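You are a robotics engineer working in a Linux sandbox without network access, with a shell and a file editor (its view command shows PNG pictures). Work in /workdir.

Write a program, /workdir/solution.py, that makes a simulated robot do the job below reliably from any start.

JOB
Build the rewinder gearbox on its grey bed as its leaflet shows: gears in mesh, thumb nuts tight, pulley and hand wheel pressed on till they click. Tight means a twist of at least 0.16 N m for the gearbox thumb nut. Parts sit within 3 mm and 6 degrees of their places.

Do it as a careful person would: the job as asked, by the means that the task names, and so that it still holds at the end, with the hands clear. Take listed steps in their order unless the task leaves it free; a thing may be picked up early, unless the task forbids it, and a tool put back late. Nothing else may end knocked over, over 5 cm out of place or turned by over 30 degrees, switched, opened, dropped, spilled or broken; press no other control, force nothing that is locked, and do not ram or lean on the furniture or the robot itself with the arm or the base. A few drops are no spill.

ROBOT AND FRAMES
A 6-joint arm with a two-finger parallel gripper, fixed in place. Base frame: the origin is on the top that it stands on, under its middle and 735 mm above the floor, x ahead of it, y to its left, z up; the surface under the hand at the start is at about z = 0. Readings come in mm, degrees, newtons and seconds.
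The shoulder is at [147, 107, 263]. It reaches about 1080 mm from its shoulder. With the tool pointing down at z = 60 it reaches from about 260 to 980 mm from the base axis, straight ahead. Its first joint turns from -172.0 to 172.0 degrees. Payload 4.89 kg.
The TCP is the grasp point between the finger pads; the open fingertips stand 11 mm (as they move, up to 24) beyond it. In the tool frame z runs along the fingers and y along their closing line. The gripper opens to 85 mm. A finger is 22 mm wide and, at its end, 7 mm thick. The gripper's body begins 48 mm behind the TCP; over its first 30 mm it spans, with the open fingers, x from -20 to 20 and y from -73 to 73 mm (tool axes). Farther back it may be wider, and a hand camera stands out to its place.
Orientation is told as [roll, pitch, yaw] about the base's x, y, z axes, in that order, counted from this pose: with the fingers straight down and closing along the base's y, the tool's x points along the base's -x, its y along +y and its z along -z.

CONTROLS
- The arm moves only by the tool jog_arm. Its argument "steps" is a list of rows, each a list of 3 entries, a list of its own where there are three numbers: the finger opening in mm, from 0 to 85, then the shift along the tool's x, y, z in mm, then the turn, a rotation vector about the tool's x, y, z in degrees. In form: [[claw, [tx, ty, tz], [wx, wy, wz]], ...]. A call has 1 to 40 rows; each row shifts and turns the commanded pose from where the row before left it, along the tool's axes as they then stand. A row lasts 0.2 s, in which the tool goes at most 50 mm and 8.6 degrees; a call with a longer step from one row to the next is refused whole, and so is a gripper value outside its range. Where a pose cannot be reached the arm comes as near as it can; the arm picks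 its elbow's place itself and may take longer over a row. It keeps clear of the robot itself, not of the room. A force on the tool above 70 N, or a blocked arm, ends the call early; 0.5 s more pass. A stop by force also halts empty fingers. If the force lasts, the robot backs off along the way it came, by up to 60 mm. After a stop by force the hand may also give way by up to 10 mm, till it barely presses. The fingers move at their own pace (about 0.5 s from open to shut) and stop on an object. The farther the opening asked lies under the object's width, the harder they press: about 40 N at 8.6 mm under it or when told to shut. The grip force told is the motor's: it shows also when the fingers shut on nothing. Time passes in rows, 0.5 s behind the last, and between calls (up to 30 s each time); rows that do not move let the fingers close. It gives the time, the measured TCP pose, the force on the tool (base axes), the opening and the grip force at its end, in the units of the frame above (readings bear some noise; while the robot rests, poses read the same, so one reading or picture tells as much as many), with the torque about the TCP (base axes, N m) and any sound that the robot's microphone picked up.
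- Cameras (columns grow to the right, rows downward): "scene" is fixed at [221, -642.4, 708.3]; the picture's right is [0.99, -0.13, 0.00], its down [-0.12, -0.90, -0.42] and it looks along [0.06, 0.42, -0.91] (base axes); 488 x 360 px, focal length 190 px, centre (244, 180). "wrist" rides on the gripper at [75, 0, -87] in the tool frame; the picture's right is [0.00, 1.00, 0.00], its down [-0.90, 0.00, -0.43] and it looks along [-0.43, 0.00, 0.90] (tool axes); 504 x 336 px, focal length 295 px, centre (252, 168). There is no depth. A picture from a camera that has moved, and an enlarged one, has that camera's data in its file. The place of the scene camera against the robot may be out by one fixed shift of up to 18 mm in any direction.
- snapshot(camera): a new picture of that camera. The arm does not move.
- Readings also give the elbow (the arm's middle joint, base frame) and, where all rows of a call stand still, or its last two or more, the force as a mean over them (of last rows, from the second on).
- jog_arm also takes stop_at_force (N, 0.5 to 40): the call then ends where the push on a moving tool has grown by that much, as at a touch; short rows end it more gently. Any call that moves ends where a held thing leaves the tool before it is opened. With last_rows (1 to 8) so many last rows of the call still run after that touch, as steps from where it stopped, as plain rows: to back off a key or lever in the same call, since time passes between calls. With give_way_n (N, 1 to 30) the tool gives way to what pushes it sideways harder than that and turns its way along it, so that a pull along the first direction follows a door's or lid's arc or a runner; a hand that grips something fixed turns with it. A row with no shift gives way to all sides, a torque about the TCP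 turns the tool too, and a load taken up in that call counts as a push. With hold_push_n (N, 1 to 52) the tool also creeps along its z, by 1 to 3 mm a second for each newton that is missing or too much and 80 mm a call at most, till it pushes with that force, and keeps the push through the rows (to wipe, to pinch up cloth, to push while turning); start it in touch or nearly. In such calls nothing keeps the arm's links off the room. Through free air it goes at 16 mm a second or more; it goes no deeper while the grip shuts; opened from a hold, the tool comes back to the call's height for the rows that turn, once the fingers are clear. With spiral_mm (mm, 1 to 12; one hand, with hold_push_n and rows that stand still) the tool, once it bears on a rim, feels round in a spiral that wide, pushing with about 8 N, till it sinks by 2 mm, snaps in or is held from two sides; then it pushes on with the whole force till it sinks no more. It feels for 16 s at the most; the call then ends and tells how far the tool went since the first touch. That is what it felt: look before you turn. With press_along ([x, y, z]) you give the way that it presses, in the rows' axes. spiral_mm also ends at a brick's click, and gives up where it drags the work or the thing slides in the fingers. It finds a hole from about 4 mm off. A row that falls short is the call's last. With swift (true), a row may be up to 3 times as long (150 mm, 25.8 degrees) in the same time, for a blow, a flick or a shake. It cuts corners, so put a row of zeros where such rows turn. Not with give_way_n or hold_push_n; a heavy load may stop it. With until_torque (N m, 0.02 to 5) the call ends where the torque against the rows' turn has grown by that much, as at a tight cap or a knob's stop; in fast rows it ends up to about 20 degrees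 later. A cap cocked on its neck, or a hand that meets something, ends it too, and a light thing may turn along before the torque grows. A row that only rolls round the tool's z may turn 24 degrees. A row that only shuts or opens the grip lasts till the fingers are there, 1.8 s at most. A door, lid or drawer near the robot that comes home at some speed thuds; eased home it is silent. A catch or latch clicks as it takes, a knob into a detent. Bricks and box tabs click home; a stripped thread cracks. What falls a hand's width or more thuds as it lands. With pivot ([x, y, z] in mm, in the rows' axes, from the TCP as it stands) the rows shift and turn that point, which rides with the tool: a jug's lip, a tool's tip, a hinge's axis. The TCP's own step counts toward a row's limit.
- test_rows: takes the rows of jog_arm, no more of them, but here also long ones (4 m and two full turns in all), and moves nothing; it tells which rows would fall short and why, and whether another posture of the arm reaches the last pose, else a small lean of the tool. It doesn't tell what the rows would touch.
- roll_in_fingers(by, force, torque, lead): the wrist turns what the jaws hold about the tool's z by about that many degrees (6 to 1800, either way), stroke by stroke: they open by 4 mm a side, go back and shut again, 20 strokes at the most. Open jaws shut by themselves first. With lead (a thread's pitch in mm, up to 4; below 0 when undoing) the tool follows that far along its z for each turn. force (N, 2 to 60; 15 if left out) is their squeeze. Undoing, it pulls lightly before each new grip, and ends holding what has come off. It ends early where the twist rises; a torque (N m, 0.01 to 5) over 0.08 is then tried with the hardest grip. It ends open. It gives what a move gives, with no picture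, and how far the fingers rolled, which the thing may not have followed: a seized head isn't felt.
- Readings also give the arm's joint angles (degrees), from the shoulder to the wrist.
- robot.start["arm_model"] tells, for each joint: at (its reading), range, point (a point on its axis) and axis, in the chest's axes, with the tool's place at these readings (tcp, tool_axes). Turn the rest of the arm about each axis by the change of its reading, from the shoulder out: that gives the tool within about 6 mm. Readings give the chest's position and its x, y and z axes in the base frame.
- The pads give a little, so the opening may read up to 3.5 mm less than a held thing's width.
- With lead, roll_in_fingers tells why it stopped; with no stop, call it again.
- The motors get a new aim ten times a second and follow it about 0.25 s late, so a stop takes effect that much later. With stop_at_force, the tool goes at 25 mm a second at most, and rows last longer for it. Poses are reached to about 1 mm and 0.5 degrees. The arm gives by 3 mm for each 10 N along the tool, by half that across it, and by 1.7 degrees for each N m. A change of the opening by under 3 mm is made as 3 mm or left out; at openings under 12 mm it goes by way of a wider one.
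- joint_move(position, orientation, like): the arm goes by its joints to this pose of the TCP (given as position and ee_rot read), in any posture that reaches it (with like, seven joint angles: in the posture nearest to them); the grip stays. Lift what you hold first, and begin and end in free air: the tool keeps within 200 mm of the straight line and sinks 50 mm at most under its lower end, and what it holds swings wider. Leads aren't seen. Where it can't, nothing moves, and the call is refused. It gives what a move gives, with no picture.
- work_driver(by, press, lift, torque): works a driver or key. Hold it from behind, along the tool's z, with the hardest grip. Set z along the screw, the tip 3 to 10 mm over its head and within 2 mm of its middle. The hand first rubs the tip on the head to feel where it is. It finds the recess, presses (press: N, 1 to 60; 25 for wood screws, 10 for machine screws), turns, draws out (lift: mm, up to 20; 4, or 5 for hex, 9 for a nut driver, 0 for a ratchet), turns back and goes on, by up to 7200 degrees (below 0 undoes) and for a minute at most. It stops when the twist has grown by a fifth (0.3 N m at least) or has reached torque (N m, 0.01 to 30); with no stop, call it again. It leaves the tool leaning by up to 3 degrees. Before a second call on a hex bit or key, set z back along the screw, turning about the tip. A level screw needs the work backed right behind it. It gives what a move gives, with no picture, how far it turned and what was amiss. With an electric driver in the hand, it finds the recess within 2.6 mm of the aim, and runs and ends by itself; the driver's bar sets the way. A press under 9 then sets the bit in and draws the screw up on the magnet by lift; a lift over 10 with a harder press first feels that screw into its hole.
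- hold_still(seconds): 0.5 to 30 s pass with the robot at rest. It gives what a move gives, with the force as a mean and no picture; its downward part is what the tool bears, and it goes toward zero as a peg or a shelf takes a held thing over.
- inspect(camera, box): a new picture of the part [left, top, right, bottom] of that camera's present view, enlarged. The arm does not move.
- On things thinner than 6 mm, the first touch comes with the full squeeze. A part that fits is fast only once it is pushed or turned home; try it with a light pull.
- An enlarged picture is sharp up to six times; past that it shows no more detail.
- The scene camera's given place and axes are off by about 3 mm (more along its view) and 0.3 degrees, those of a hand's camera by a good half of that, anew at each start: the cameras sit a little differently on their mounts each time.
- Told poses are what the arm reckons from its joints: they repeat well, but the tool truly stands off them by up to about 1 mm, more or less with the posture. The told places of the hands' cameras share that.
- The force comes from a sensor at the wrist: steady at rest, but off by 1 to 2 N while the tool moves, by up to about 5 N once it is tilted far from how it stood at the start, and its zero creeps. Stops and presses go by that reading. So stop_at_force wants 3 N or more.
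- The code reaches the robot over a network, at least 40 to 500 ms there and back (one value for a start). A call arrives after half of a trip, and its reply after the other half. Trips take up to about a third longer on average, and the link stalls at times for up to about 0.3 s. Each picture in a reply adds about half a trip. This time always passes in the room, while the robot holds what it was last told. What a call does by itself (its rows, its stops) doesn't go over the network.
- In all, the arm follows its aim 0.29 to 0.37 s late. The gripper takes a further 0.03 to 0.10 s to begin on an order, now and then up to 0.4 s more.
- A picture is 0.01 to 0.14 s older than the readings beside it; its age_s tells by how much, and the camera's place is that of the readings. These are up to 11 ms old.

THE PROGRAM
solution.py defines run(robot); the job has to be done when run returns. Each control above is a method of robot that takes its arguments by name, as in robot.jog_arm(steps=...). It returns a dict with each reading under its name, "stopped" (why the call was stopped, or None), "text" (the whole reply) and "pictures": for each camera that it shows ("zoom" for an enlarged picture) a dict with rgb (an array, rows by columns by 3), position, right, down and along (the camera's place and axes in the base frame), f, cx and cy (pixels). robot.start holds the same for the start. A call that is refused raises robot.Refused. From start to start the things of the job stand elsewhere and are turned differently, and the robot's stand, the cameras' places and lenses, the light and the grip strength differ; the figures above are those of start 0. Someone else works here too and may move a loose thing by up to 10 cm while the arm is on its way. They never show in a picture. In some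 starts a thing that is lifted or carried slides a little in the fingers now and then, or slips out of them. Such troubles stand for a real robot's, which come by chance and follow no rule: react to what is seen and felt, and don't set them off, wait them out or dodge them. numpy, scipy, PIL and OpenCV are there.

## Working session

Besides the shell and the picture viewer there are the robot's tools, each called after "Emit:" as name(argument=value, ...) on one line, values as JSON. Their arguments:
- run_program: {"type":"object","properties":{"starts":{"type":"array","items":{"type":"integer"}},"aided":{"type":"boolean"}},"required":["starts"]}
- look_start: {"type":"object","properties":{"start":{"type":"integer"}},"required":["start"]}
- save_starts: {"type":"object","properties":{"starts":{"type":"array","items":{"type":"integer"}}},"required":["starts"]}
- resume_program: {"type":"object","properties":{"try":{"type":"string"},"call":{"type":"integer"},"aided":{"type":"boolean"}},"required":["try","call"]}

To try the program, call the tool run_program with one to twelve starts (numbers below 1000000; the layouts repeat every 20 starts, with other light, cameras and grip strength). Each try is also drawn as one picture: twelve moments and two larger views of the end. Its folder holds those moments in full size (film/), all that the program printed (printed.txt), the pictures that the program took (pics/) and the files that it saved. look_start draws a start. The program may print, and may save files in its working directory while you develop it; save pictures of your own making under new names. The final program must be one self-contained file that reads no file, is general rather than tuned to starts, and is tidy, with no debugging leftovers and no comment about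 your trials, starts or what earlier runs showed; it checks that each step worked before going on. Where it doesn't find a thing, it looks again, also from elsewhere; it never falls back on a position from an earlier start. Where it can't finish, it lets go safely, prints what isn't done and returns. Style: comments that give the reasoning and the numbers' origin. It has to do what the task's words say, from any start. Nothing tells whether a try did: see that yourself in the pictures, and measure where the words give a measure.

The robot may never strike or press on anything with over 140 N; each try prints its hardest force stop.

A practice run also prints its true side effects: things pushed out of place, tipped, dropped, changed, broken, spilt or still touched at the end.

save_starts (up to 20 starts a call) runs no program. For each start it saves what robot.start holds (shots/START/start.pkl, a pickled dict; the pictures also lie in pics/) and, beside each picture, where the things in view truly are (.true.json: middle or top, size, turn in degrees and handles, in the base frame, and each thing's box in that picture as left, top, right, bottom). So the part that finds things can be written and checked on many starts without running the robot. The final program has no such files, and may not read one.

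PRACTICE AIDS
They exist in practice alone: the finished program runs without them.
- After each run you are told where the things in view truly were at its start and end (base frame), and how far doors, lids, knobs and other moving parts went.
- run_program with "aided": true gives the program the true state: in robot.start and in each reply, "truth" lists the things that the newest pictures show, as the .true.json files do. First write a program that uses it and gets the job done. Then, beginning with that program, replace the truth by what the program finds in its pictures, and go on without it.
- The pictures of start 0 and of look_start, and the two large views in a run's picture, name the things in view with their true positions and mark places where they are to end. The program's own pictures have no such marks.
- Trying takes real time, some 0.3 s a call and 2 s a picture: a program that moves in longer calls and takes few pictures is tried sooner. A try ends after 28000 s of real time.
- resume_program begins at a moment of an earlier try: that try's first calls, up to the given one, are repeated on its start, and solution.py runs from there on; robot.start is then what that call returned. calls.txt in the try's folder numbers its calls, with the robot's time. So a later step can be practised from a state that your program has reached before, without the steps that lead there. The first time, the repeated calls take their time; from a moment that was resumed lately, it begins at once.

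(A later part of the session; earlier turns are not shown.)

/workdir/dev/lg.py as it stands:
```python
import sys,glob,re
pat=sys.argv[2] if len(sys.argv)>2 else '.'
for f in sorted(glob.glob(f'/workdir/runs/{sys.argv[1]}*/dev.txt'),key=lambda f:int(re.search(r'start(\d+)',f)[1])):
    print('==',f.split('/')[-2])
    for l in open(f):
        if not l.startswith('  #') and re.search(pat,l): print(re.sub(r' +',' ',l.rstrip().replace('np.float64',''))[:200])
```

```bash
cd /workdir && cat src/e_find.py src/d_parts.py; ls runs | tail -30; cat dev/z_slip.py dev/z_plan.py
```

```text
# ---------------------------------------------------------------- finding things

# Chroma of each paint, counted from the bench's, as measured in pictures.
PAINTS = {"red": (0.96, 0.18), "green": (-0.72, -0.94), "orange": (0.89, -0.80), "purple": (0.48, 1.18),
          "teal": (-1.30, 0.12), "blue": (-0.62, 1.02), "yellow": (0.08, -1.32), "white": (-0.11, 0.19)}


def ramp(value, low, high):
    return np.clip((value - low) / (high - low), 0, 1).astype(np.float32)


def paint(view, colour):
    """0 to 1 for each pixel: how well it has that colour."""
    if colour not in view.paints:
        if "all" not in view.paints:
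            view.paints["all"] = against_wood(view, view.eye.wood)
        c = view.paints["all"]
        if colour == "wood":
            share = ramp(np.hypot(c[..., 0], c[..., 1]), 0.15, 0.09) * ramp(c[..., 2], -1.4, -1.0)
        elif colour == "steel":     # a quarter of it mirrors the bench
            share = (1 - paint(view, "wood")) / 0.75
        elif colour == "black":
            share = ramp(c[..., 2], -1.1, -1.5) * ramp(np.hypot(c[..., 0] + 0.1, c[..., 1] - 0.15), 0.6, 0.4)
        else:
            size = math.hypot(*PAINTS[colour])
            way = np.array(PAINTS[colour], np.float32) / size
            depth, aside = c[..., :2] @ way / size, np.abs(c[..., :2] @ (way[::-1] * [1, -1]))
            share = ramp(depth, 0.25, 0.65) * ramp(aside / (0.04 + 0.36 * size * np.maximum(depth, 0.6)), 1.2, 0.8)
            if colour == "white":
                share *= ramp(depth, 2.6, 2.0) * ramp(c[..., 2], -1.9, -1.4)
        view.paints[colour] = share
    return view.paints[colour]


def hull_mask(view, hulls, corner=(0, 0), size=(WIDTH, HEIGHT)):
    """Which pixels of a part of the picture are covered by convex bodies (each as points)."""
    mask = np.zeros((2 * size[1], 2 * size[0]), np.uint8)
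    for points in hulls:
        points = points[view.camera.into(points)[:, 2] > 8]
        if len(points) > 2:
            pixels = np.clip(2 * (view.project(points) - corner) - 0.5, -3e4, 3e4)
            cv2.fillConvexPoly(mask, cv2.convexHull((16 * pixels).astype(np.int32)), 255, cv2.LINE_8, 4)
    return cv2.resize(mask, tuple(size), interpolation=cv2.INTER_AREA).astype(np.float32) / 255


def open_pixels(view, hulls=()):
    """1 where the picture shows neither the fingers nor one of these bodies."""
    pixels = np.stack(np.meshgrid(np.arange(2, WIDTH, 4), np.arange(2, HEIGHT, 4)), -1)
    fingers = view.behind_fingers(view.camera.p + 400 * view.rays(pixels)).astype(np.float32)
    covered = np.maximum(cv2.resize(fingers, (WIDTH, HEIGHT)), hull_mask(view, hulls))
    return (cv2.dilate(covered, np.ones((3, 3), np.uint8)) < 0.1).astype(np.float32)


def colour_share(view, part, colour):
    """How much of the part's silhouette has that colour, where the picture shows it."""
    inside = hull_mask(view, part.hulls) * view.open
    return (inside * paint(view, colour)).sum() / (inside.sum() + 20)


def crop(image, corner, size):
    return cv2.warpAffine(image, np.array([[1, 0, -corner[0]], [0, 1, -corner[1]]], float), tuple(size), flags=cv2.INTER_NEAREST)


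def silhouette_score(view, kind, pose, shifts):
    """For each shift of the part on the bench: by how much more its colour fills its silhouette than
    a band round it, and how much that counts, by the share of it that can be seen."""
    pixels = view.project(pose.out(kind.corners))
    moves = view.project(pose.out(kind.corners).mean(0) + shifts) - view.project(pose.out(kind.corners).mean(0))
    band, span = math.ceil(3.5 * view.scale(pose.p)), int(np.abs(moves).max()) + 2
    if (pixels.max(0) < 0).any() or (pixels.min(0) > [WIDTH, HEIGHT]).any() or np.ptp(pixels, axis=0).max() > 1200 or span > 300:
        return 0.0, 0.0
    corner = np.floor(pixels.min(0)).astype(int) - band
    size = np.ceil(pixels.max(0)).astype(int) + band - corner
    inside = hull_mask(view, [pose.out(solid.corners) for solid in kind.solids], corner, size)
    ring = cv2.dilate(inside, cv2.getStructuringElement(cv2.MORPH_ELLIPSE, (2 * band + 1,) * 2)) - inside
    seen = crop(view.open, corner - span, size + 2 * span)
    colour = seen * crop(paint(view, kind.colour), corner - span, size + 2 * span)
    sums = [sample(cv2.matchTemplate(image, shape, cv2.TM_CCORR), moves[None] + span + 0.5)[0] / max(shape.sum(), 1)
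            for shape in (inside, ring) for image in (colour, seen)]
    return sums[0] / (sums[1] + 0.01) - sums[2] / (sums[3] + 0.01), ramp(sums[1], 0.45, 0.95) * ramp(sums[3], 0.3, 0.6)


def match_silhouette(views, kind, pose, span):
    """The best place within span mm of the pose, by all views together: (score, pose)."""
    ticks = np.unique(np.linspace(-span, span, 13))
    shifts = np.stack(np.meshgrid(ticks, ticks, [0]), -1).reshape(-1, 3)
    total, weight = np.zeros(len(shifts)), np.full(len(shifts), 0.25)
    for view in views:
        score, share = silhouette_score(view, kind, pose, shifts)
        total, weight = total + score * share, weight + share
    best = (total / weight).argmax()
    return total[best] / weight[best], pose.shifted(shifts[best])


def blobs(view, kind):
    """Patches of the kind's colour and about its size: (middle on the bench, heading of its length)."""
    mask = (paint(view, kind.colour) * view.open > 0.5).astype(np.uint8)
    count, labels, stats, _ = cv2.connectedComponentsWithStats(mask)
    sides = np.sort(np.ptp(kind.corners, axis=0))
    for label in np.flatnonzero(stats[1:, cv2.CC_STAT_AREA] > 12) + 1:
        x, y, w, h, area = stats[label]
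        pixels = np.argwhere(labels[y:y + h, x:x + w] == label)[:, ::-1] + [x + 0.5, y + 0.5]
        spots = view.on_level(pixels[::area // 400 + 1], min(kind.centre[2], kind.radius))
        area /= view.scale(spots.mean(0)) ** 2
        if 0.3 * sides[0] * sides[1] < area < 2.0 * sides[1] * sides[2]:
            length = np.linalg.eigh(np.cov(spots[:, :2].T))[1][:, 1]
            yield at_height(spots.mean(0), 0), heading(length)


def right_way_round(views, kind, pose):
    """From -1 to 1: whether the faces that close pictures show are marked or plain as this pose would have them."""
    votes, weight = 0.0, 0.5
    for view in views:
        facing = unit(view.camera.p - pose.p) @ pose.R[:, 2]
        pixels = view.project(pose.out([circle(r, kind.height * (facing > 0), 16) for r in (1.5, 3, 4.5, 5.5, 9, 10.5)]))
        if view.scale(pose.p) > 1.5 and sample(view.open, pixels).mean() > 0.9:
            colours = chroma(sample(view.rgb, pixels))
            marked = np.mean(np.linalg.norm(colours[:4] - np.median(colours[4:], (0, 1)), axis=-1) > 0.5)
            votes, weight = votes + (2 * marked - 1) * facing * kind.marked, weight + abs(facing)
    return votes / weight


def best_rest(views, kind, spot, angle, tilts):
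    """How a part near the spot stands or lies, with one of these tilts: (score, pose)."""
    def match(spot, angle, tilt, span):
        score, pose = match_silhouette(views, kind, kind.resting(spot, angle, tilt), span)
        if kind.marked and score > 0.3:
            score += 0.15 * right_way_round(views, kind, pose)
        return score - 0.03 * (tilt > 0), at_height(pose.out(kind.centre), spot[2]), angle, tilt

    whole = 180 if kind.either_way else 360
    best = max((match(spot, angle + a, tilt, 12) for tilt in tilts for a in range(0, whole, 20 if tilt % 180 else whole)), key=lambda k: k[0])
    if best[0] > 0.2:
        turns = (-4, -2, 0, 2, 4) if kind.period else (-10, -5, 0, 5, 10) if best[3] % 180 else (0,)
        best = max((match(best[1], best[2] + a, best[3], 4) for a in turns), key=lambda k: k[0])
    return best[0], kind.resting(*best[1:])


def sightings(views, kind, inside, tilts):
    """All places where a part of this kind may be: (score, pose)."""
    tried = []
    for view in views:
        for spot, angle in blobs(view, kind):
            if inside(spot) and all(apart(spot, other) > 7 for other in tried):
                tried.append(spot)
                yield best_rest(views, kind, spot, angle, tilts)


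def free_fit(views, kind, pose):
    """Fits a part's silhouettes with no surface taken for granted, for it may lean on something: (score, pose)."""
    def moved(x):
        R = pose.R @ turn([x[3], x[4], 0])
        return Pose(pose.out(kind.centre) + x[:3] - R @ kind.centre, R)

    score, x = climb(lambda x: match_silhouette(views, kind, moved(x), 0)[0], np.zeros(5), [3, 3, 3, 8, 8], 250)
    return score, moved(x)


def tent_points(half_width, half_depth, height, step=14.0):
    x, t = np.meshgrid(np.arange(-half_width, half_width + 1, step), np.linspace(-1, 1, int(height / step) * 2 + 1))
    return np.stack([x, t * half_depth, (1 - np.abs(t)) * height], -1).reshape(-1, 3)


LEAFLET = (210.0, 96.0, 265.0)      # a tent card: half width, half depth, height


def find_leaflet(views, bed):
    """The leaflet faces the bed's +y side. It is found by the white margin along its foot and its
    sloping edges, with bare bench just outside of them. Returns (score, pose)."""
    w, d, h = LEAFLET

    def border(inset):
        foot = [(x, inset / math.hypot(d, h)) for x in np.linspace(-w + 12, w - 12, 14)]
        sides = [(side * (w - inset), t) for side in (-1, 1) for t in np.linspace(0.04, 0.3, 7)]
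        return np.array([[x, -d + t * d, t * h] if t > 0 else [x, -d + inset, 0] for x, t in foot + sides])

    best = (0.0, bed @ Pose([0, 240, 0]))
    for spans, counts, inset in (((300, 130, 24), (41, 19, 13), 12), ((20, 20, 4), (11, 11, 9), 4), ((4, 4, 1), (9, 9, 5), 2)):
        u, v, angles = (np.linspace(-span, span, count) for span, count in zip(spans, counts))
        shifts = np.stack(np.meshgrid(u, v, [0]), -1).reshape(-1, 1, 3) @ bed.R.T
        start, best = best[1], (-1.0, None)
        for angle in angles:
            pose = Pose(start.p, about_z(angle) @ start.R)
            total, weight = 0.0, 0.0
            for view in views:
                on, off = (view.project(pose.out(border(k)) + shifts) for k in (inset, -inset))
                seen = sample(view.open, on) * sample(view.open, off)
                wood = paint(view, "wood")
                total = total + seen * (sample(wood, off) - sample(wood, on)) * (0.5 + 0.5 * sample(paint(view, "white"), on))
                weight = weight + seen
            scores = (total / (weight + 0.3)).mean(1)
            if scores.max() > best[0]:
                best = (float(scores.max()), pose.shifted(shifts[scores.argmax(), 0]))
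    return best


# ---------------------------------------------------------------- the parts

def circle(radius, z, count):
    a = np.linspace(0, 2 * math.pi, count, endpoint=False)
    return np.stack([radius * np.cos(a), radius * np.sin(a), z + 0 * a], 1)


class Disc:
    """An upright cylinder: corners span its hull, points lie on its faces about 6 mm apart."""

    def __init__(self, radius, low, high, x=0.0):
        count = max(8, int(radius * 1.2))
        self.volume, self.middle = math.pi * radius ** 2 * (high - low), (low + high) / 2
        self.corners = np.concatenate([circle(radius, z, 20) for z in (low, high)]) + [x, 0, 0]
        wall = [circle(radius, z, count) for z in np.linspace(low, high, math.ceil((high - low) / 9) + 1)]
        face = [circle(r, high, max(6, int(r * 1.2))) for r in np.arange(radius - 6, 0, -7.0)]
        self.points = np.concatenate(wall + face + [[[0, 0, high]]]) + [x, 0, 0]


class Block:
    def __init__(self, half_x, half_y, top):
        self.volume, self.middle = 4 * half_x * half_y * top, top / 2
        self.corners = np.array([[x, y, z] for x in (-half_x, half_x) for y in (-half_y, half_y) for z in (0, top)], float)
        x, y = (np.linspace(-h, h, math.ceil(h / 3) + 1) for h in (half_x, half_y))
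        self.points = np.stack(np.meshgrid(x, y, [top]), -1).reshape(-1, 3)


class Grip:
    """A stretch of a part's axis over which it is `width` wide; the pads need `least` mm of it."""

    def __init__(self, width, low, high, least=7.0):
        self.width, self.low, self.high, self.least = width, low, high, least


class Kind:
    """A kind of part; its frame lies in the middle of its foot. It is fitted with the first of its grips
    and the fingertips at height `tips`. Once fallen, its axis rests at one of the tilts in `rests`.
    It looks the same after a turn by `period` about its z; `sweep` is room for what may be anywhere round it.
    `marked` is 1 if only its top, -1 if only its foot has a middle that stands out from its paint."""

    def __init__(self, name, colour, solids, outline, grips=(), tips=0.0, rests=(), period=0, sweep=(), marked=0):
        self.name, self.colour, self.solids, self.outline = name, colour, solids, outline
        self.grips, self.tips, self.rests, self.period, self.marked = grips, tips, rests, period, marked
        self.points = np.concatenate([solid.points for solid in (*solids, *sweep)])
        self.corners = np.concatenate([solid.corners for solid in solids])
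        self.radius, self.height = np.hypot(*self.corners.T[:2]).max(), self.corners[:, 2].max()
        self.centre = UP * np.average([k.middle for k in solids], weights=[k.volume for k in solids])
        self.either_way = len(solids) == 1          # a plain cylinder or bar has no top
        self.topple = math.degrees(math.atan2(self.radius, self.centre[2]))     # tilted less, it falls back on its foot

    def resting(self, spot, angle, tilt=0.0):
        """Its pose on a level surface, with its centre over the spot and its top tilted toward that heading."""
        R = about_z(angle) @ about_y(tilt)
        return Pose(spot - at_height(R @ self.centre, (self.corners @ R[2]).min()), R)


def spacer_kind(name, h):
    outline = Outline(rings=[(7.3, h, ALL), (4.2, h - 0.8, ALL), (7.5, 0.3, NEAR)], walls=[(7.5, 1, h - 1)])
    return Kind(name + " spacer", "white", [Disc(7.5, 0, h)], outline, [Grip(15, 0, h, min(7.0, 0.55 * h))], max(2.0, h - 22.0), (90,))


def hub_outline(low, h):
    return Outline(rings=[(4.2, h - 0.8, ALL), (6.0, h, ALL), (7.0, h - 1, FAR)], walls=[(7.0, low, h - 2)])


# All sizes were measured from enlarged pictures. The fingers take 20 mm of a part's length where
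# it has so much, and keep 2 mm over the bench or over a gear's big wheel. On the pulley they go
# down to the bench, to get both of its thin flanges. The tilts at rest follow from the shapes.
WHEEL, PINION, BY_THE_WHEEL = Disc(25.5, 0, 8), Disc(13.5, 8, 19), Grip(51, 0, 8, 4.5)
PINION_BORE = Outline(rings=[(4.2, 18.2, ALL), (5.0, 19, FAR)])
SHAFT = Kind("shaft", "steel", [Disc(4, 0, 72)],
             Outline(rings=[(2.8, 72, ALL), (4.0, 70.8, ALL)], walls=[(4.0, 40, 69)]), [Grip(8, 46, 71, 5)], 52.0, (90,))
FREE_SHAFT = Outline(rings=[*SHAFT.outline.rings, (4.0, 1.2, NEAR)], walls=[(4.0, 3, 69)])      # out of any hole
SPACERS = [spacer_kind(*k) for k in (("short", 8), ("medium", 18), ("long", 28), ("extra long", 38))]
PURPLE = Kind("purple gear", "purple", [WHEEL, PINION, Disc(7, 19, 62)], hub_outline(24, 62),
              [Grip(14, 22, 61, 10), BY_THE_WHEEL], 40.0, (109,))
GREEN, YELLOW = (Kind(colour + " gear", colour, [WHEEL, PINION], PINION_BORE, [Grip(27, 8, 19), BY_THE_WHEEL], 10.0, (90, 180))
                 for colour in ("green", "yellow"))
ORANGE = Kind("orange gear", "orange", [WHEEL, Disc(7, 8, 32)], hub_outline(10, 32),
              [Grip(14, 8, 31, 10), BY_THE_WHEEL], 12.0, (90, 128))
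GEARS = [PURPLE, GREEN, YELLOW, ORANGE]
PILLAR = Kind("pillar", "teal", [Disc(9, 0, 49)],
              Outline(rings=[(8.8, 49, ALL), (3.2, 48.2, ALL), (9.0, 0.3, NEAR)], walls=[(9.0, 1, 48)]), [Grip(18, 0, 49)], 28.0, (90,))
NUT = Kind("thumb nut", "red", [Disc(7.5, 0, 4), Disc(12.5, 4, 14)],
           Outline(rings=[(5.15, 14, ALL), (3.4, 14, ALL)]), [Grip(25, 4, 14, 6)], 2.0, (90, 180), marked=1)
PULLEY = Kind("pulley", "blue", [Disc(17, 0, 12.7), Disc(8.6, 12.7, 14)],
              Outline(rings=[(16.9, 12.6, ALL), (8.6, 14, ALL), (17.0, 0.3, NEAR)]),
              [Grip(34, 0, 12.7, 9.5)], 0.3, (90, 180), marked=-1)
HAND_WHEEL = Kind("hand wheel", "blue", [Disc(28, 0, 11), Disc(9.4, 11, 14)],
                  Outline(rings=[(27.8, 11, FAR), (9.4, 14, ALL), (28.0, 0.3, NEAR)]), [Grip(56, 0, 11, 6)], 2.0, (94, 150),
                  sweep=[Disc(26, 11, 38)])     # its black handle
COVER_HOLES = ((-100, 3.3), (-54, 7.5), (-18, 4.4), (18, 4.4), (54, 7.5), (100, 3.3))
COVER = Kind("cover", "teal", [Block(112, 16, 8)],
             Outline(rings=[(r, 8, ALL, u, 0) for u, r in COVER_HOLES],
                     lines=[((-100, v, 8), (100, v, 8)) for v in (-16, 16)]), [Grip(32, 0, 8, 4)], 2.0, period=180)
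RACK = Kind("rack", "black", [Block(70, 18, 20)], None, period=180)
RACK_HOLES, RACK_FLOOR = (-51.0, -17.0, 17.0, 51.0), 4.0
LOOSE_KINDS = [RACK, COVER, *GEARS, HAND_WHEEL, PULLEY, PILLAR, NUT, *SPACERS]
BED_SOLIDS = [Block(134, 34, 8), Block(112, 16, BED_TOP)] + [Disc(3, BED_TOP, STUD_TOP, u) for u in STUDS]


def tilt_of(pose):
    return math.degrees(math.acos(np.clip(pose.R[2, 2], -1, 1)))


class Part:
    """A part on the bench; score tells how well it matched, from 0 to 1 for one seen from close by."""

    def __init__(self, kind, pose, score=0.0):
        self.kind, self.pose, self.score = kind, pose, score
        self.studied = self.fitted = False

    @property
    def points(self):
        return self.pose.out(self.kind.points)

    @property
    def hulls(self):
        return [self.pose.out(solid.corners) for solid in self.kind.solids]

    @property
    def place(self):
        return self.pose.out(self.kind.centre)

    @property
    def upright(self):
        return tilt_of(self.pose) < 3

    def overlaps(self, other):
        """Whether the middle of either lies within the other, as seen from above."""
        return any(np.hypot(*(a.points - b.place)[:, :2].T).min() < 7 for a, b in ((self, other), (other, self)))
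028_start18
028_start19
028_start4
028_start5
028_start9
029_start9
030_start0
030_start10
030_start14
030_start15
030_start17
030_start19
030_start2
030_start3
030_start4
030_start6
030_start7
030_start8
031_start0
031_start10
031_start14
031_start15
031_start17
031_start19
031_start2
031_start3
031_start4
031_start6
031_start7
031_start8
def run(robot):
    robot = Rec(robot); job = Job(robot); arm = job.arm
    seed = int(abs(robot.start['position'][0] * 10)) + SEED
    dice = np.random.default_rng(seed)
    which = PLAN.get(WHICH(robot.start))
    drops = {int(k): int(dice.integers(4, 30)) for k in (which if which is not None else dice.choice(len(STEPS), 5, replace=False))}
    log('DROPS', drops)
    jog = arm.jog
    def jog2(rows, **o):
        i = len(STEPS) - len(job.todo)
        if job.part is not None and i in drops and not o and job.robot.tag[-4:] != 'over' and job.part.kind is STEPS[i].kind and getattr(job, 'final', False):
            if drops[i] < len(rows) - 1:
                k = drops.pop(i); rows = [[r[0] if n < k else min(85, job.width + 8), r[1], r[2]] for n, r in enumerate(rows[:k + 2])]
                jog(rows + [[min(85, job.width + 8), [0, 0, 0], [0, 0, 0]]] * 2); arm.claw = min(85, job.width + 8)
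                raise Slipped('dev')
            drops[i] -= len(rows) - 1
        elif job.part is not None and i in drops and job.robot.tag[-4:] == 'over' and getattr(job, 'final', False):
            drops.pop(i); arm.claw = min(85, job.width + 8); jog(arm.still(3)); raise Slipped('dev')
        return jog(rows, **o)
    arm.jog = jog2
    grip = job.grip
    def grip2(part, grasp):
        job.final = False; nh = job.note_hold
        def nh2(): nh(); job.final = True
        job.note_hold = nh2
        try: return grip(part, grasp)
        finally: del job.note_hold
    job.grip = grip2
    try:
        job.build(); print('done')
    except Exception as e:
        print(repr(e)); log(traceback.format_exc())
    try: job.withdraw()
    except Exception as e:
        print(repr(e)); log(traceback.format_exc())
    robot.save(mount=(job.eye.mount.p, job.eye.mount.R), wood=job.eye.wood, **(dict(bed=(job.bench.bed.p, job.bench.bed.R)) if job.bench else {}))
XS = [[588.4, -253.0], [621.5, 171.6], [523.0, -65.3], [237.8, -543.8], [372.0, -456.1], [639.4, 39.8], [257.0, -578.3], [521.4, -305.6], [418.2, -129.6], [286.5, -406.3],
      [366.9, -409.0], [541.7, -0.4], [336.5, -401.7], [277.7, -449.4], [562.8, -264.2], [487.8, -393.4], [380.0, -363.3], [473.9, -31.2], [618.9, -65.0], [387.3, 487.2]]
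def WHICH(start): return int(np.argmin([np.linalg.norm(np.array(start['position'][:2]) - k) for k in XS]))
SEED = 0
# steps: 0-3 shafts, 4-7 spacers, 8-11 gears, 12-13 pillars, 14 cover, 15-16 nuts, 17 pulley, 18 hand wheel
PLAN = {0: [], 15: [], 2: [0, 2], 3: [1, 3], 4: [4, 5, 6, 7], 6: [4, 5, 6, 7], 7: [8, 9, 10, 11], 8: [8, 9, 10, 11], 10: [12, 13, 14, 15], 14: [14, 15, 16, 17, 18], 17: [15, 16, 17, 18], 19: [9, 12, 13, 17, 18]}
```

```bash
cd /workdir && python dev/lg.py 031_start10 'DROPS|SLIP|AFTER|STUDY|MISSING|NOWAY|TROUBLE|NO GRIP|LAND|Error|Unfinished|PICK cover' | cut -c1-260 | tail -30; echo ------; python dev/lg.py 031_start14 'DROPS|SLIP|AFTER|STUDY|MISSING|NOWAY|TROUBLE|NO GRIP|LAND|Error|Unfinished|PICK thumb|STRANGE' | cut -c1-260 | tail -50
```

```text
== 031_start10
DROPS {12: 24, 13: 24, 14: 13, 15: 11}
SLIP pillar [ 593.8 -163.1 177.4]
SLIP pillar [ 734.8 -305. 177.8]
PICK cover [ 441.61 -251.15 3.62] tilt 0 lean 0 yaw -40 n 8 room 30.0 w 32
SLIP cover [ 665. -234. 151.5]
 AFTER [((442.0, -252.0, 4.0), 0), ((443.0, -252.0, 4.0), 0)] [('cover', array([ 588., -243., 4.]), 0, (0.77))]
 STUDY cover 3 [(0.82)] [ 588.4 -242.85 3.62] free 0.84 [ 588.26 -243.76 4.53] 1 []
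NOWAY
 STUDY cover 3 [(0.84)] [ 589.19 -243.88 3.62] free 0.85 [ 588.64 -243.57 4.31] 2 []
NOWAY
 STUDY cover 3 [(0.82)] [ 588.6 -243.07 3.62] free 0.84 [ 588.82 -243.21 3.44] 1 []
NOWAY
 STUDY cover 3 [(0.85)] [ 588.74 -243.33 3.62] free 0.85 [ 588.74 -243.19 3.69] 0 []
NOWAY
 raise Unfinished(f"no {kind.name} could be found and picked up")
<run_path>.Unfinished: no cover could be found and picked up
------
 STUDY thumb nut 3 [(0.55), (0.46), (0.8)] [ 614.61 -565.09 7.08] free 0.84 [ 615.05 -564.97 6.55] 176 [((615.0, -565.0, 7.0), 180)]
PICK thumb nut [ 614.61 -564.43 9.31] tilt 180 lean 0 yaw -55 n 8 room 30.0 w 25
 LAND thumb nut slant 180 lean 0 tilt 180.0
 STUDY thumb nut 3 [(0.56), (0.47), (0.82)] [ 615.1 -564.98 7.08] free 0.84 [ 615.28 -565.18 6.7 ] 176 [((615.0, -565.0, 7.0), 180)]
PICK thumb nut [ 615.1 -564.98 9.31] tilt 180 lean 0 yaw -55 n 8 room 30.0 w 25
 LAND thumb nut slant 180 lean 0 tilt 180.0
 STUDY thumb nut 3 [(0.58), (0.44), (0.8)] [ 614.84 -565.59 7.08] free 0.84 [ 615.26 -565.59 6.62] 174 [((615.0, -565.0, 7.0), 180)]
PICK thumb nut [ 614.84 -565.59 9.31] tilt 180 lean 0 yaw -55 n 8 room 30.0 w 25
 LAND thumb nut slant 180 lean 0 tilt 180.0
 STUDY thumb nut 3 [(0.55), (0.44), (0.82)] [ 615.1 -564.84 7.08] free 0.84 [ 615.45 -565.24 6.68] 175 [((615.0, -565.0, 7.0), 180)]
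PICK thumb nut [ 615.1 -564.84 9.31] tilt 180 lean 0 yaw -55 n 8 room 30.0 w 25
 LAND thumb nut slant -180 lean 0 tilt 180.0
 STUDY thumb nut 3 [(0.59), (0.39), (0.82)] [ 616.03 -565. 7.08] free 0.84 [ 616.18 -565.07 6.7 ] 177 [((616.0, -565.0, 7.0), 180)]
PICK thumb nut [ 616.03 -565. 9.31] tilt 180 lean 0 yaw -55 n 8 room 30.0 w 25
 LAND thumb nut slant -180 lean 0 tilt 180.0
 STUDY thumb nut 3 [(0.55), (0.47), (0.81)] [ 615.44 -565. 7.08] free 0.84 [ 615.58 -565. 6.64] 176 [((616.0, -565.0, 7.0), 180)]
PICK thumb nut [ 615.44 -564.33 9.31] tilt 180 lean 0 yaw -55 n 8 room 30.0 w 25
 LAND thumb nut slant 180 lean 0 tilt 180.0
 STUDY thumb nut 3 [(0.56), (0.44), (0.82)] [ 614.56 -564.49 7.08] free 0.84 [ 614.86 -564.77 6.62] 176 [((616.0, -565.0, 7.0), 180)]
PICK thumb nut [ 614.56 -564.49 9.31] tilt 180 lean 0 yaw -55 n 8 room 30.0 w 25
 LAND thumb nut slant 180 lean 0 tilt 180.0
 STUDY thumb nut 3 [(0.59), (0.42), (0.82)] [ 616.26 -565.27 7.08] free 0.84 [ 616.46 -565.5 6.7 ] 177 [((616.0, -565.0, 7.0), 180)]
PICK thumb nut [ 616.26 -565.27 9.31] tilt 180 lean 0 yaw -55 n 8 room 30.0 w 25
 LAND thumb nut slant 180 lean 0 tilt 180.0
 STUDY thumb nut 3 [(0.55), (0.47), (0.82)] [ 614.91 -565.28 7.08] free 0.84 [ 615.24 -565.38 6.72] 175 [((615.0, -565.0, 7.0), 180)]
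PICK thumb nut [ 614.91 -565.28 9.31] tilt 180 lean 0 yaw -55 n 8 room 30.0 w 25
 LAND thumb nut slant 180 lean 0 tilt 180.0
 STUDY thumb nut 3 [(0.58), (0.39), (0.77)] [ 615.54 -564.42 7.08] free 0.84 [ 615.54 -564.72 6.52] 176 [((615.0, -565.0, 7.0), 180)]
PICK thumb nut [ 615.54 -564.42 9.31] tilt 180 lean 0 yaw -55 n 8 room 30.0 w 25
 LAND thumb nut slant -180 lean 0 tilt 180.0
 STUDY thumb nut 3 [(0.58), (0.47), (0.8)] [ 615.45 -565.01 7.08] free 0.84 [ 615.77 -565.43 6.73] 176 [((616.0, -565.0, 7.0), 180)]
PICK thumb nut [ 615.45 -565.01 9.31] tilt 180 lean 0 yaw -55 n 8 room 30.0 w 25
 LAND thumb nut slant 180 lean 0 tilt 180.0
 STUDY thumb nut 3 [(0.57), (0.47), (0.8)] [ 616.03 -565.1 7.08] free 0.84 [ 615.89 -565.29 6.75] 175 [((616.0, -565.0, 7.0), 180)]
PICK thumb nut [ 616.03 -565.1 9.31] tilt 180 lean 0 yaw -55 n 8 room 30.0 w 25
 LAND thumb nut slant 180 lean 0 tilt 180.0
 STUDY thumb nut 3 [(0.55), (0.45), (0.82)] [ 614.81 -564.73 7.08] free 0.84 [ 615.11 -565.01 6.7 ] 177 [((616.0, -565.0, 7.0), 180)]
PICK thumb nut [ 614.81 -564.73 9.31] tilt 180 lean 0 yaw -55 n 8 room 30.0 w 25
 LAND thumb nut slant 180 lean 0 tilt 180.0
 STUDY thumb nut 3 [(0.59), (0.46), (0.82)] [ 615.46 -564.76 7.08] free 0.84 [ 615.59 -565.03 7.03] 175 [((615.0, -565.0, 7.0), 180)]
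PICK thumb nut [ 615.46 -564.76 9.31] tilt 180 lean 0 yaw -55 n 8 room 30.0 w 25
 LAND thumb nut slant 180 lean 0 tilt 180.0
 STUDY thumb nut 3 [(0.57), (0.47), (0.81)] [ 615.62 -565.27 7.08] free 0.84 [ 615.98 -565.4 6.75] 175 [((616.0, -565.0, 7.0), 180)]
PICK thumb nut [ 615.62 -564.61 9.31] tilt 180 lean 0 yaw -55 n 8 room 30.0 w 25
 LAND thumb nut slant -180 lean 0 tilt 180.0
 STUDY thumb nut 3 [(0.57), (0.47), (0.82)] [ 615.74 -564.57 7.08] free 0.84 [ 615.73 -564.57 6.93] 176 [((616.0, -565.0, 7.0), 180)]
PICK thumb nut [ 615.07 -564.57 9.31] tilt 180 lean 0 yaw -55 n 8 room 30.0 w 25
 LAND thumb nut slant 180 lean 0 tilt 180.0
 raise Unfinished(f"no {kind.name} could be found and picked up")
<run_path>.Unfinished: no thumb nut could be found and picked up
```

```bash
cd /workdir && cat src/a_base.py
```

```text
import contextlib
import functools
import itertools
import math
import re

import cv2
import numpy as np
from scipy.ndimage import binary_erosion
from scipy.optimize import least_squares
from scipy.spatial import cKDTree
from scipy.spatial.distance import cdist
from scipy.spatial.transform import Rotation

# ---------------------------------------------------------------- geometry

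UP = np.array([0.0, 0.0, 1.0])
DOWN = np.diag([-1.0, 1.0, -1.0])       # the tool's axes at roll = pitch = yaw = 0


def turn(vector):
    """Rotation matrix of a rotation vector in degrees."""
    return Rotation.from_rotvec(np.asarray(vector, float), degrees=True).as_matrix()


def turn_of(matrix):
    return Rotation.from_matrix(matrix).as_rotvec(degrees=True)


def about_z(angle):
    c, s = math.cos(math.radians(angle)), math.sin(math.radians(angle))
    return np.array([[c, -s, 0.0], [s, c, 0.0], [0.0, 0.0, 1.0]])


def about_y(angle):
    c, s = math.cos(math.radians(angle)), math.sin(math.radians(angle))
    return np.array([[c, 0.0, s], [0.0, 1.0, 0.0], [-s, 0.0, c]])


def tool_axes(yaw, lean=0.0):
    """Fingers down, closing level; a positive lean raises the camera's side."""
    return about_z(yaw) @ about_y(lean) @ DOWN


def heading(vector):
    return math.degrees(math.atan2(vector[1], vector[0]))


def along(angle):
    return about_z(angle)[:, 0]


def wrap(angle, period=360.0):
    return (angle + period / 2) % period - period / 2


def unit(vector):
    return vector / np.linalg.norm(vector, axis=-1, keepdims=True)


def apart(a, b):
    """Level distance of two points."""
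    return math.hypot(a[0] - b[0], a[1] - b[1])


def at_height(point, z):
    return np.array([point[0], point[1], z], float)


def climb(merit, x, spread, tries):
    """Improves x by random steps that shrink from `spread` to a tenth of it: (merit, x)."""
    dice, x, best = np.random.default_rng(0), np.array(x, float), merit(x)
    for size in np.geomspace(1, 0.1, tries):
        trial = x + size * dice.normal(0, spread) * (dice.random(len(x)) < 0.6)
        value = merit(trial)
        if value > best:
            best, x = value, trial
    return best, x


class Pose:
    """A place and axes (columns) in an outer frame."""

    def __init__(self, p, R=None):
        self.p = np.array(p, float)
        self.R = np.eye(3) if R is None else np.array(R, float)

    def __matmul__(self, inner):
        return Pose(self.p + self.R @ inner.p, self.R @ inner.R)

    def inverse(self):
        return Pose(-self.R.T @ self.p, self.R.T)

    def out(self, points):
        return np.asarray(points, float) @ self.R.T + self.p

    def into(self, points):
        return (np.asarray(points, float) - self.p) @ self.R

    def shifted(self, shift):
        return Pose(self.p + shift, self.R)

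    def raised(self, dz):
        return Pose(self.p + UP * dz, self.R)

    def toward(self, other, share):
        return Pose(self.p + share * (other.p - self.p), turn(share * turn_of(other.R @ self.R.T)) @ self.R)


class Trouble(Exception):
    """A step did not work; the text says what was seen or felt."""


class NoWay(Trouble):
    """No clear way was found; the arm has not moved."""


class Missing(Trouble):
    """A part is not where the record has it."""


class Slipped(Trouble):
    """The held part has left the fingers."""


class Unfinished(Exception):
    """A step has failed in a way that starting it anew would not mend."""


# ---------------------------------------------------------------- the arm

# Link lengths as robot.start["arm_model"] gives them.
SHOULDER = np.array([60.0, 0.0, 263.0])     # where the first two joint axes cross
UPPER_ARM, FOREARM = 425.0, 392.2
WRIST_ASIDE, WRIST_LINK, WRIST_TO_TCP = 134.0, 100.0, 242.0
ROLL_LIMIT = 170.0                          # the last joint ends at 175 degrees
INNER_REACH = 285.0                         # nearer than this the wrist meets the robot's column


class Posture:
    """The arm's elbow-up posture for a tool pose."""

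    def __init__(self, pose):
        z = pose.R[:, 2]
        self.wrist = pose.p - WRIST_TO_TCP * z
        w = self.wrist - SHOULDER
        self.radius = max(math.hypot(w[0], w[1]), WRIST_ASIDE + 1)
        self.swing = heading(w) - math.degrees(math.asin(WRIST_ASIDE / self.radius))
        ahead, left = along(self.swing), along(self.swing + 90)
        self.forearm_end = self.wrist - WRIST_LINK * unit(np.cross(z, left)) - WRIST_ASIDE * left
        a, b = (self.forearm_end - SHOULDER) @ ahead, self.forearm_end[2] - SHOULDER[2]
        self.stretch = math.hypot(a, b)
        fold = (UPPER_ARM ** 2 + self.stretch ** 2 - FOREARM ** 2) / (2 * UPPER_ARM * self.stretch)
        rise = math.atan2(b, a) + math.acos(min(1.0, max(-1.0, fold)))
        self.elbow = SHOULDER + UPPER_ARM * (math.cos(rise) * ahead + math.sin(rise) * UP)
        y0 = unit(left - (left @ z) * z)
        y = pose.R[:, 1]
        self.roll = math.degrees(math.atan2(np.cross(y0, y) @ z, y0 @ y))
        self.sideways = math.degrees(math.asin(np.clip(z @ left, -1, 1)))
        link, forearm = self.wrist - self.forearm_end - WRIST_ASIDE * left, self.forearm_end - self.elbow
        self.nod = math.degrees(math.atan2(np.cross(link, forearm) @ left, link @ forearm))

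    def reachable(self, spare=0.0):
        # 5 mm short of the straight arm the elbow still bends by 13 degrees and steers well.
        # With the tool 90 degrees sideways two wrist joints line up; the first of them nods from -156 to 183.
        return (self.stretch < UPPER_ARM + FOREARM - 5 - spare and self.radius > INNER_REACH + spare
                and abs(self.roll) < ROLL_LIMIT - spare / 2 and abs(self.sideways) < 60 and abs(self.nod) < 140)


def between(a, b, arc=False):
    """Poses from a to b, one row apart. The last joint is never led through its end stop;
    with arc the way goes round the robot's column instead of straight."""
    whole = turn_of(b.R @ a.R.T)
    pa, pb = Posture(a), Posture(b)
    spin = (pb.swing - pa.swing) - (pb.roll - pa.roll)
    if np.linalg.norm(whole) < 30 and abs(spin) < 90:
        spin = 0.0
    rest = turn_of(about_z(-spin) @ b.R @ a.R.T)
    ra, rb = apart(a.p, SHOULDER), apart(b.p, SHOULDER)
    ha, hb = heading(a.p - SHOULDER), heading(b.p - SHOULDER)
    length = math.hypot(max(ra, rb) * math.radians(hb - ha), rb - ra, b.p[2] - a.p[2]) if arc else np.linalg.norm(b.p - a.p)
    count = max(1, math.ceil(length / 45), math.ceil((abs(spin) + np.linalg.norm(rest)) / 8))     # a row's limits: 50 mm, 8.6 degrees
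    poses = []
    for t in np.arange(1, count + 1) / count:
        p = a.p + t * (b.p - a.p)
        if arc:
            p = at_height(SHOULDER + along(ha + t * (hb - ha)) * (ra + t * (rb - ra)), p[2])
        poses.append(Pose(p, about_z(t * spin) @ turn(t * rest) @ a.R))
    return poses


class Arm:
    """Turns poses into rows of jog_arm and keeps the newest readings."""

    def __init__(self, robot):
        self.robot = robot
        self.heard = []
        self.take(robot.start)
        self.claw = 85.0

    def take(self, reply):
        R = Rotation.from_euler("xyz", reply["ee_rot"], degrees=True).as_matrix() @ DOWN
        self.pose = self.aim = Pose(reply["position"], R)
        self.force = np.array(reply["contact_force"], float)
        self.gap = reply["finger_gap"]
        if reply.get("heard"):
            self.heard.append(str(reply["heard"]))
        return reply

    def rows(self, poses):
        rows, before = [], self.aim
        for pose in poses:
            step = before.inverse() @ pose
            rows.append([float(self.claw), step.p.tolist(), turn_of(step.R).tolist()])
            before = pose
        return rows

    def still(self, count):
        return [[float(self.claw), [0.0, 0.0, 0.0], [0.0, 0.0, 0.0]] for _ in range(count)]

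    def jog(self, rows, **options):
        """Runs the rows, 40 a call; returns why it stopped early, or None."""
        for first in range(0, len(rows), 40):
            stopped = self.take(self.robot.jog_arm(steps=rows[first:first + 40], **options))["stopped"]
            if stopped and "left the tool" in stopped:
                raise Slipped("it slipped out of the fingers")
            if stopped:
                return stopped
        return None

    def follow(self, poses, **options):
        """Rows count from the commanded pose, which is not told, so `aim` keeps track of it."""
        stopped = self.jog(self.rows(poses) + self.still(1), **options)
        miss = poses[-1].inverse() @ self.pose
        if not stopped and np.linalg.norm(self.force) > 4:
            self.aim = poses[-1]        # the arm gives under a load
        elif not stopped and np.linalg.norm(miss.p) < 1.5:
            # The servo lands within 0.6 mm, so only a share of a small miss is a wrong idea of the aim.
            self.aim = poses[-1] @ Pose(0.4 * miss.p, turn(0.4 * turn_of(miss.R)))
        return stopped

    def move(self, poses):
        """Goes through free air to the last of these poses."""
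        for _ in range(3):
            stopped = self.follow(poses)
            if stopped:
                raise Trouble("the arm was stopped: " + stopped)
            if np.linalg.norm(self.pose.p - poses[-1].p) < 1.5:
                return
            poses = between(self.aim, poses[-1])
        if np.linalg.norm(self.pose.p - poses[-1].p) > 6:
            raise Trouble("the arm does not get where it should")

    def go(self, pose):
        self.move(between(self.aim, pose))

    def feel(self, pose, force, by_way_of=()):
        """Goes toward the pose till it meets that force; tells whether it met something."""
        poses = [self.aim]
        for goal in (*by_way_of, pose):
            poses += between(poses[-1], goal)
        if not self.follow(poses[1:], stop_at_force=force):
            return np.linalg.norm(self.force) > 4
        # After such a stop the commanded pose lies on the rows' line, as far along as the tool got.
        line = [a.toward(b, np.clip((self.pose.p - a.p) @ (b.p - a.p) / (np.sum((b.p - a.p) ** 2) + 1e-9), 0, 1))
                for a, b in zip(poses, poses[1:])]
        self.aim = min(line, key=lambda k: np.linalg.norm(k.p - self.pose.p))
        return True

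    def allows(self, poses):
        """Whether the robot's own check for reach and self-collision passes these poses."""
        picks = poses[::-1][::len(poses) // 40 + 1][::-1]
        return "would fall short" not in self.robot.test_rows(steps=self.rows(picks))

    def set_claw(self, opening):
        self.claw = opening
        self.follow([self.aim])
```

```bash
cd /workdir && for r in runs/02[2-9]_* runs/031_start{0,15,19}; do f=$r/dev.txt; [ -f $f ] || continue; n=$(grep -c '^SLIP' $f); [ $n -gt 0 ] && { echo "== $r bed $(grep -m1 '^BED' $f | cut -c1-40)"; grep -E '^SLIP|AFTER' $f | sed 's/np.float64//g; s/array//g; s/  */ /g' | cut -c1-150; }; done 2>/dev/null | head -70; ls runs/031_start10 runs/031_start10/film | head -40
```

```text
== runs/022_start1 bed BED [ 628.93 -268.94   -0.29] -44.731451
SLIP long spacer [ 767.3 -252.1 132.8] from [ 767.54 -252.47 0.38]
 AFTER [((767.0, -252.0, 14.0), 0), ((787.0, -254.0, 8.0), 90)]
== runs/023_start5 bed BED [ 558.18 -339.17   -0.45] -44.899408
SLIP extra long spacer [ 394. -267.2 142.3] from [ 393.74 -266.9 -0.58]
 AFTER [((384.0, -232.0, 8.0), 90), ((394.0, -267.0, 19.0), 0)] [{'name': 'short gear spacer', 'centre': [520.0, -301.0, 26.0], 'size': [15.0, 15.0, 8
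== runs/023_start9 bed BED [ 564.66 -304.61   -0.07] 179.972237
SLIP short spacer [ 675.5 -350.5 132.1] from [ 675.56 -350.44 -0.1 ]
 AFTER [((482.0, -350.0, 4.0), 0), ((676.0, -351.0, 4.0), 0)] [{'name': 'steel shaft', 'centre': [619.0, -305.0, 42.0], 'size': [8.0, 8.0, 72.0], 'yaw
== runs/025_start13 bed BED [ 663.93 -234.23   -0.44] -44.891900
SLIP short spacer [ 730.7 -204.1 91.3]
 AFTER [((739.0, -202.0, 8.0), 90)] [('medium spacer', ([618., -78., 9.]), 0, (0.88)), ('short spacer', ([ 738., -204., 7.]), 90, (0.71)), ('long spac
== runs/028_start11 bed BED [ 664.71 -233.34    0.04] -45.135171
SLIP pulley [ 608.1 -404.1 132.5]
 AFTER [((640.0, -367.0, 7.0), 0)] [('pulley', ([ 640., -367., 7.]), 0, (0.83))]
== runs/028_start13 bed BED [ 663.93 -234.23   -0.55] -44.854268
SLIP thumb nut [ 535.4 -432. 128.1]
 AFTER [((474.0, -344.0, 7.0), 0), ((513.0, -397.0, 7.0), 180)] [('thumb nut', ([ 512., -397., 8.]), 0, (0.79)), ('thumb nut', ([ 474., -346., 8.]), 0
== runs/028_start9 bed BED [ 564.65 -304.65   -0.52] 179.975326
SLIP shaft [ 574.6 -299.7 137.1]
SLIP short spacer [ 660. -338.3 137.3]
 AFTER [((647.0, -417.0, 4.0), 0)] [('short spacer', ([ 648., -416., 3.]), 0, (0.7)), ('short spacer', ([ 87., -306., 3.]), 0, (0.57)), ('medium space
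SLIP medium spacer [ 833.9 -115.5 108.2]
 AFTER [((748.0, -91.0, 8.0), 90)] [('medium spacer', ([748., -91., 7.]), 90, (0.7)), ('extra long spacer', ([ 893., -151., 18.]), 0, (0.86))]
SLIP medium spacer [744.5 -85.1 88.9]
 AFTER [((758.0, -95.0, 8.0), 90)] [('medium spacer', ([758., -95., 7.]), 90, (0.71)), ('extra long spacer', ([ 893., -151., 18.]), 0, (0.88))]
SLIP orange gear [ 789.9 -236.2 111.9]
 AFTER [((788.0, -235.0, 16.0), 0)] [('orange gear', ([ 788., -236., 6.]), 0, (0.76))]
SLIP pillar [ 664.9 -304.8 172.2]
 AFTER [((294.0, -518.0, 25.0), 0), ((655.0, -423.0, 9.0), 90)] [('pillar', ([ 654., -424., 8.]), 90, (0.78)), ('pillar', ([ 294., -518., 24.]), 0, (0
 AFTER [((544.0, -400.0, 7.0), 0)] [('thumb nut', ([ 544., -400., 8.]), 0, (0.75)), ('thumb nut', ([ -31., -293., 8.]), 0, (0.61)), ('thumb nut', ([ -
== runs/031_start19 bed BED [585.07 204.81  -1.15] 0.16006206101
SLIP shaft [528.8 207.4 181.5]
 AFTER [((499.0, 275.0, 4.0), 90), ((531.0, 205.0, 42.0), 0), ((567.0, 205.0, 42.0), 0), ((603.0, 205.0, 42.0), 0)] [('shaft', ([337., 175., 39.]), 0,
runs/031_start10:
calls.txt
dev.txt
film
film.png
log.pkl
pics
printed.txt
solution.py

runs/031_start10/film:
00_0s.png
01_42s.png
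02_78s.png
03_121s.png
04_173s.png
05_242s.png
06_342s.png
07_474s.png
08_657s.png
09_783s.png
10_931s.png
11_1050s.png
```

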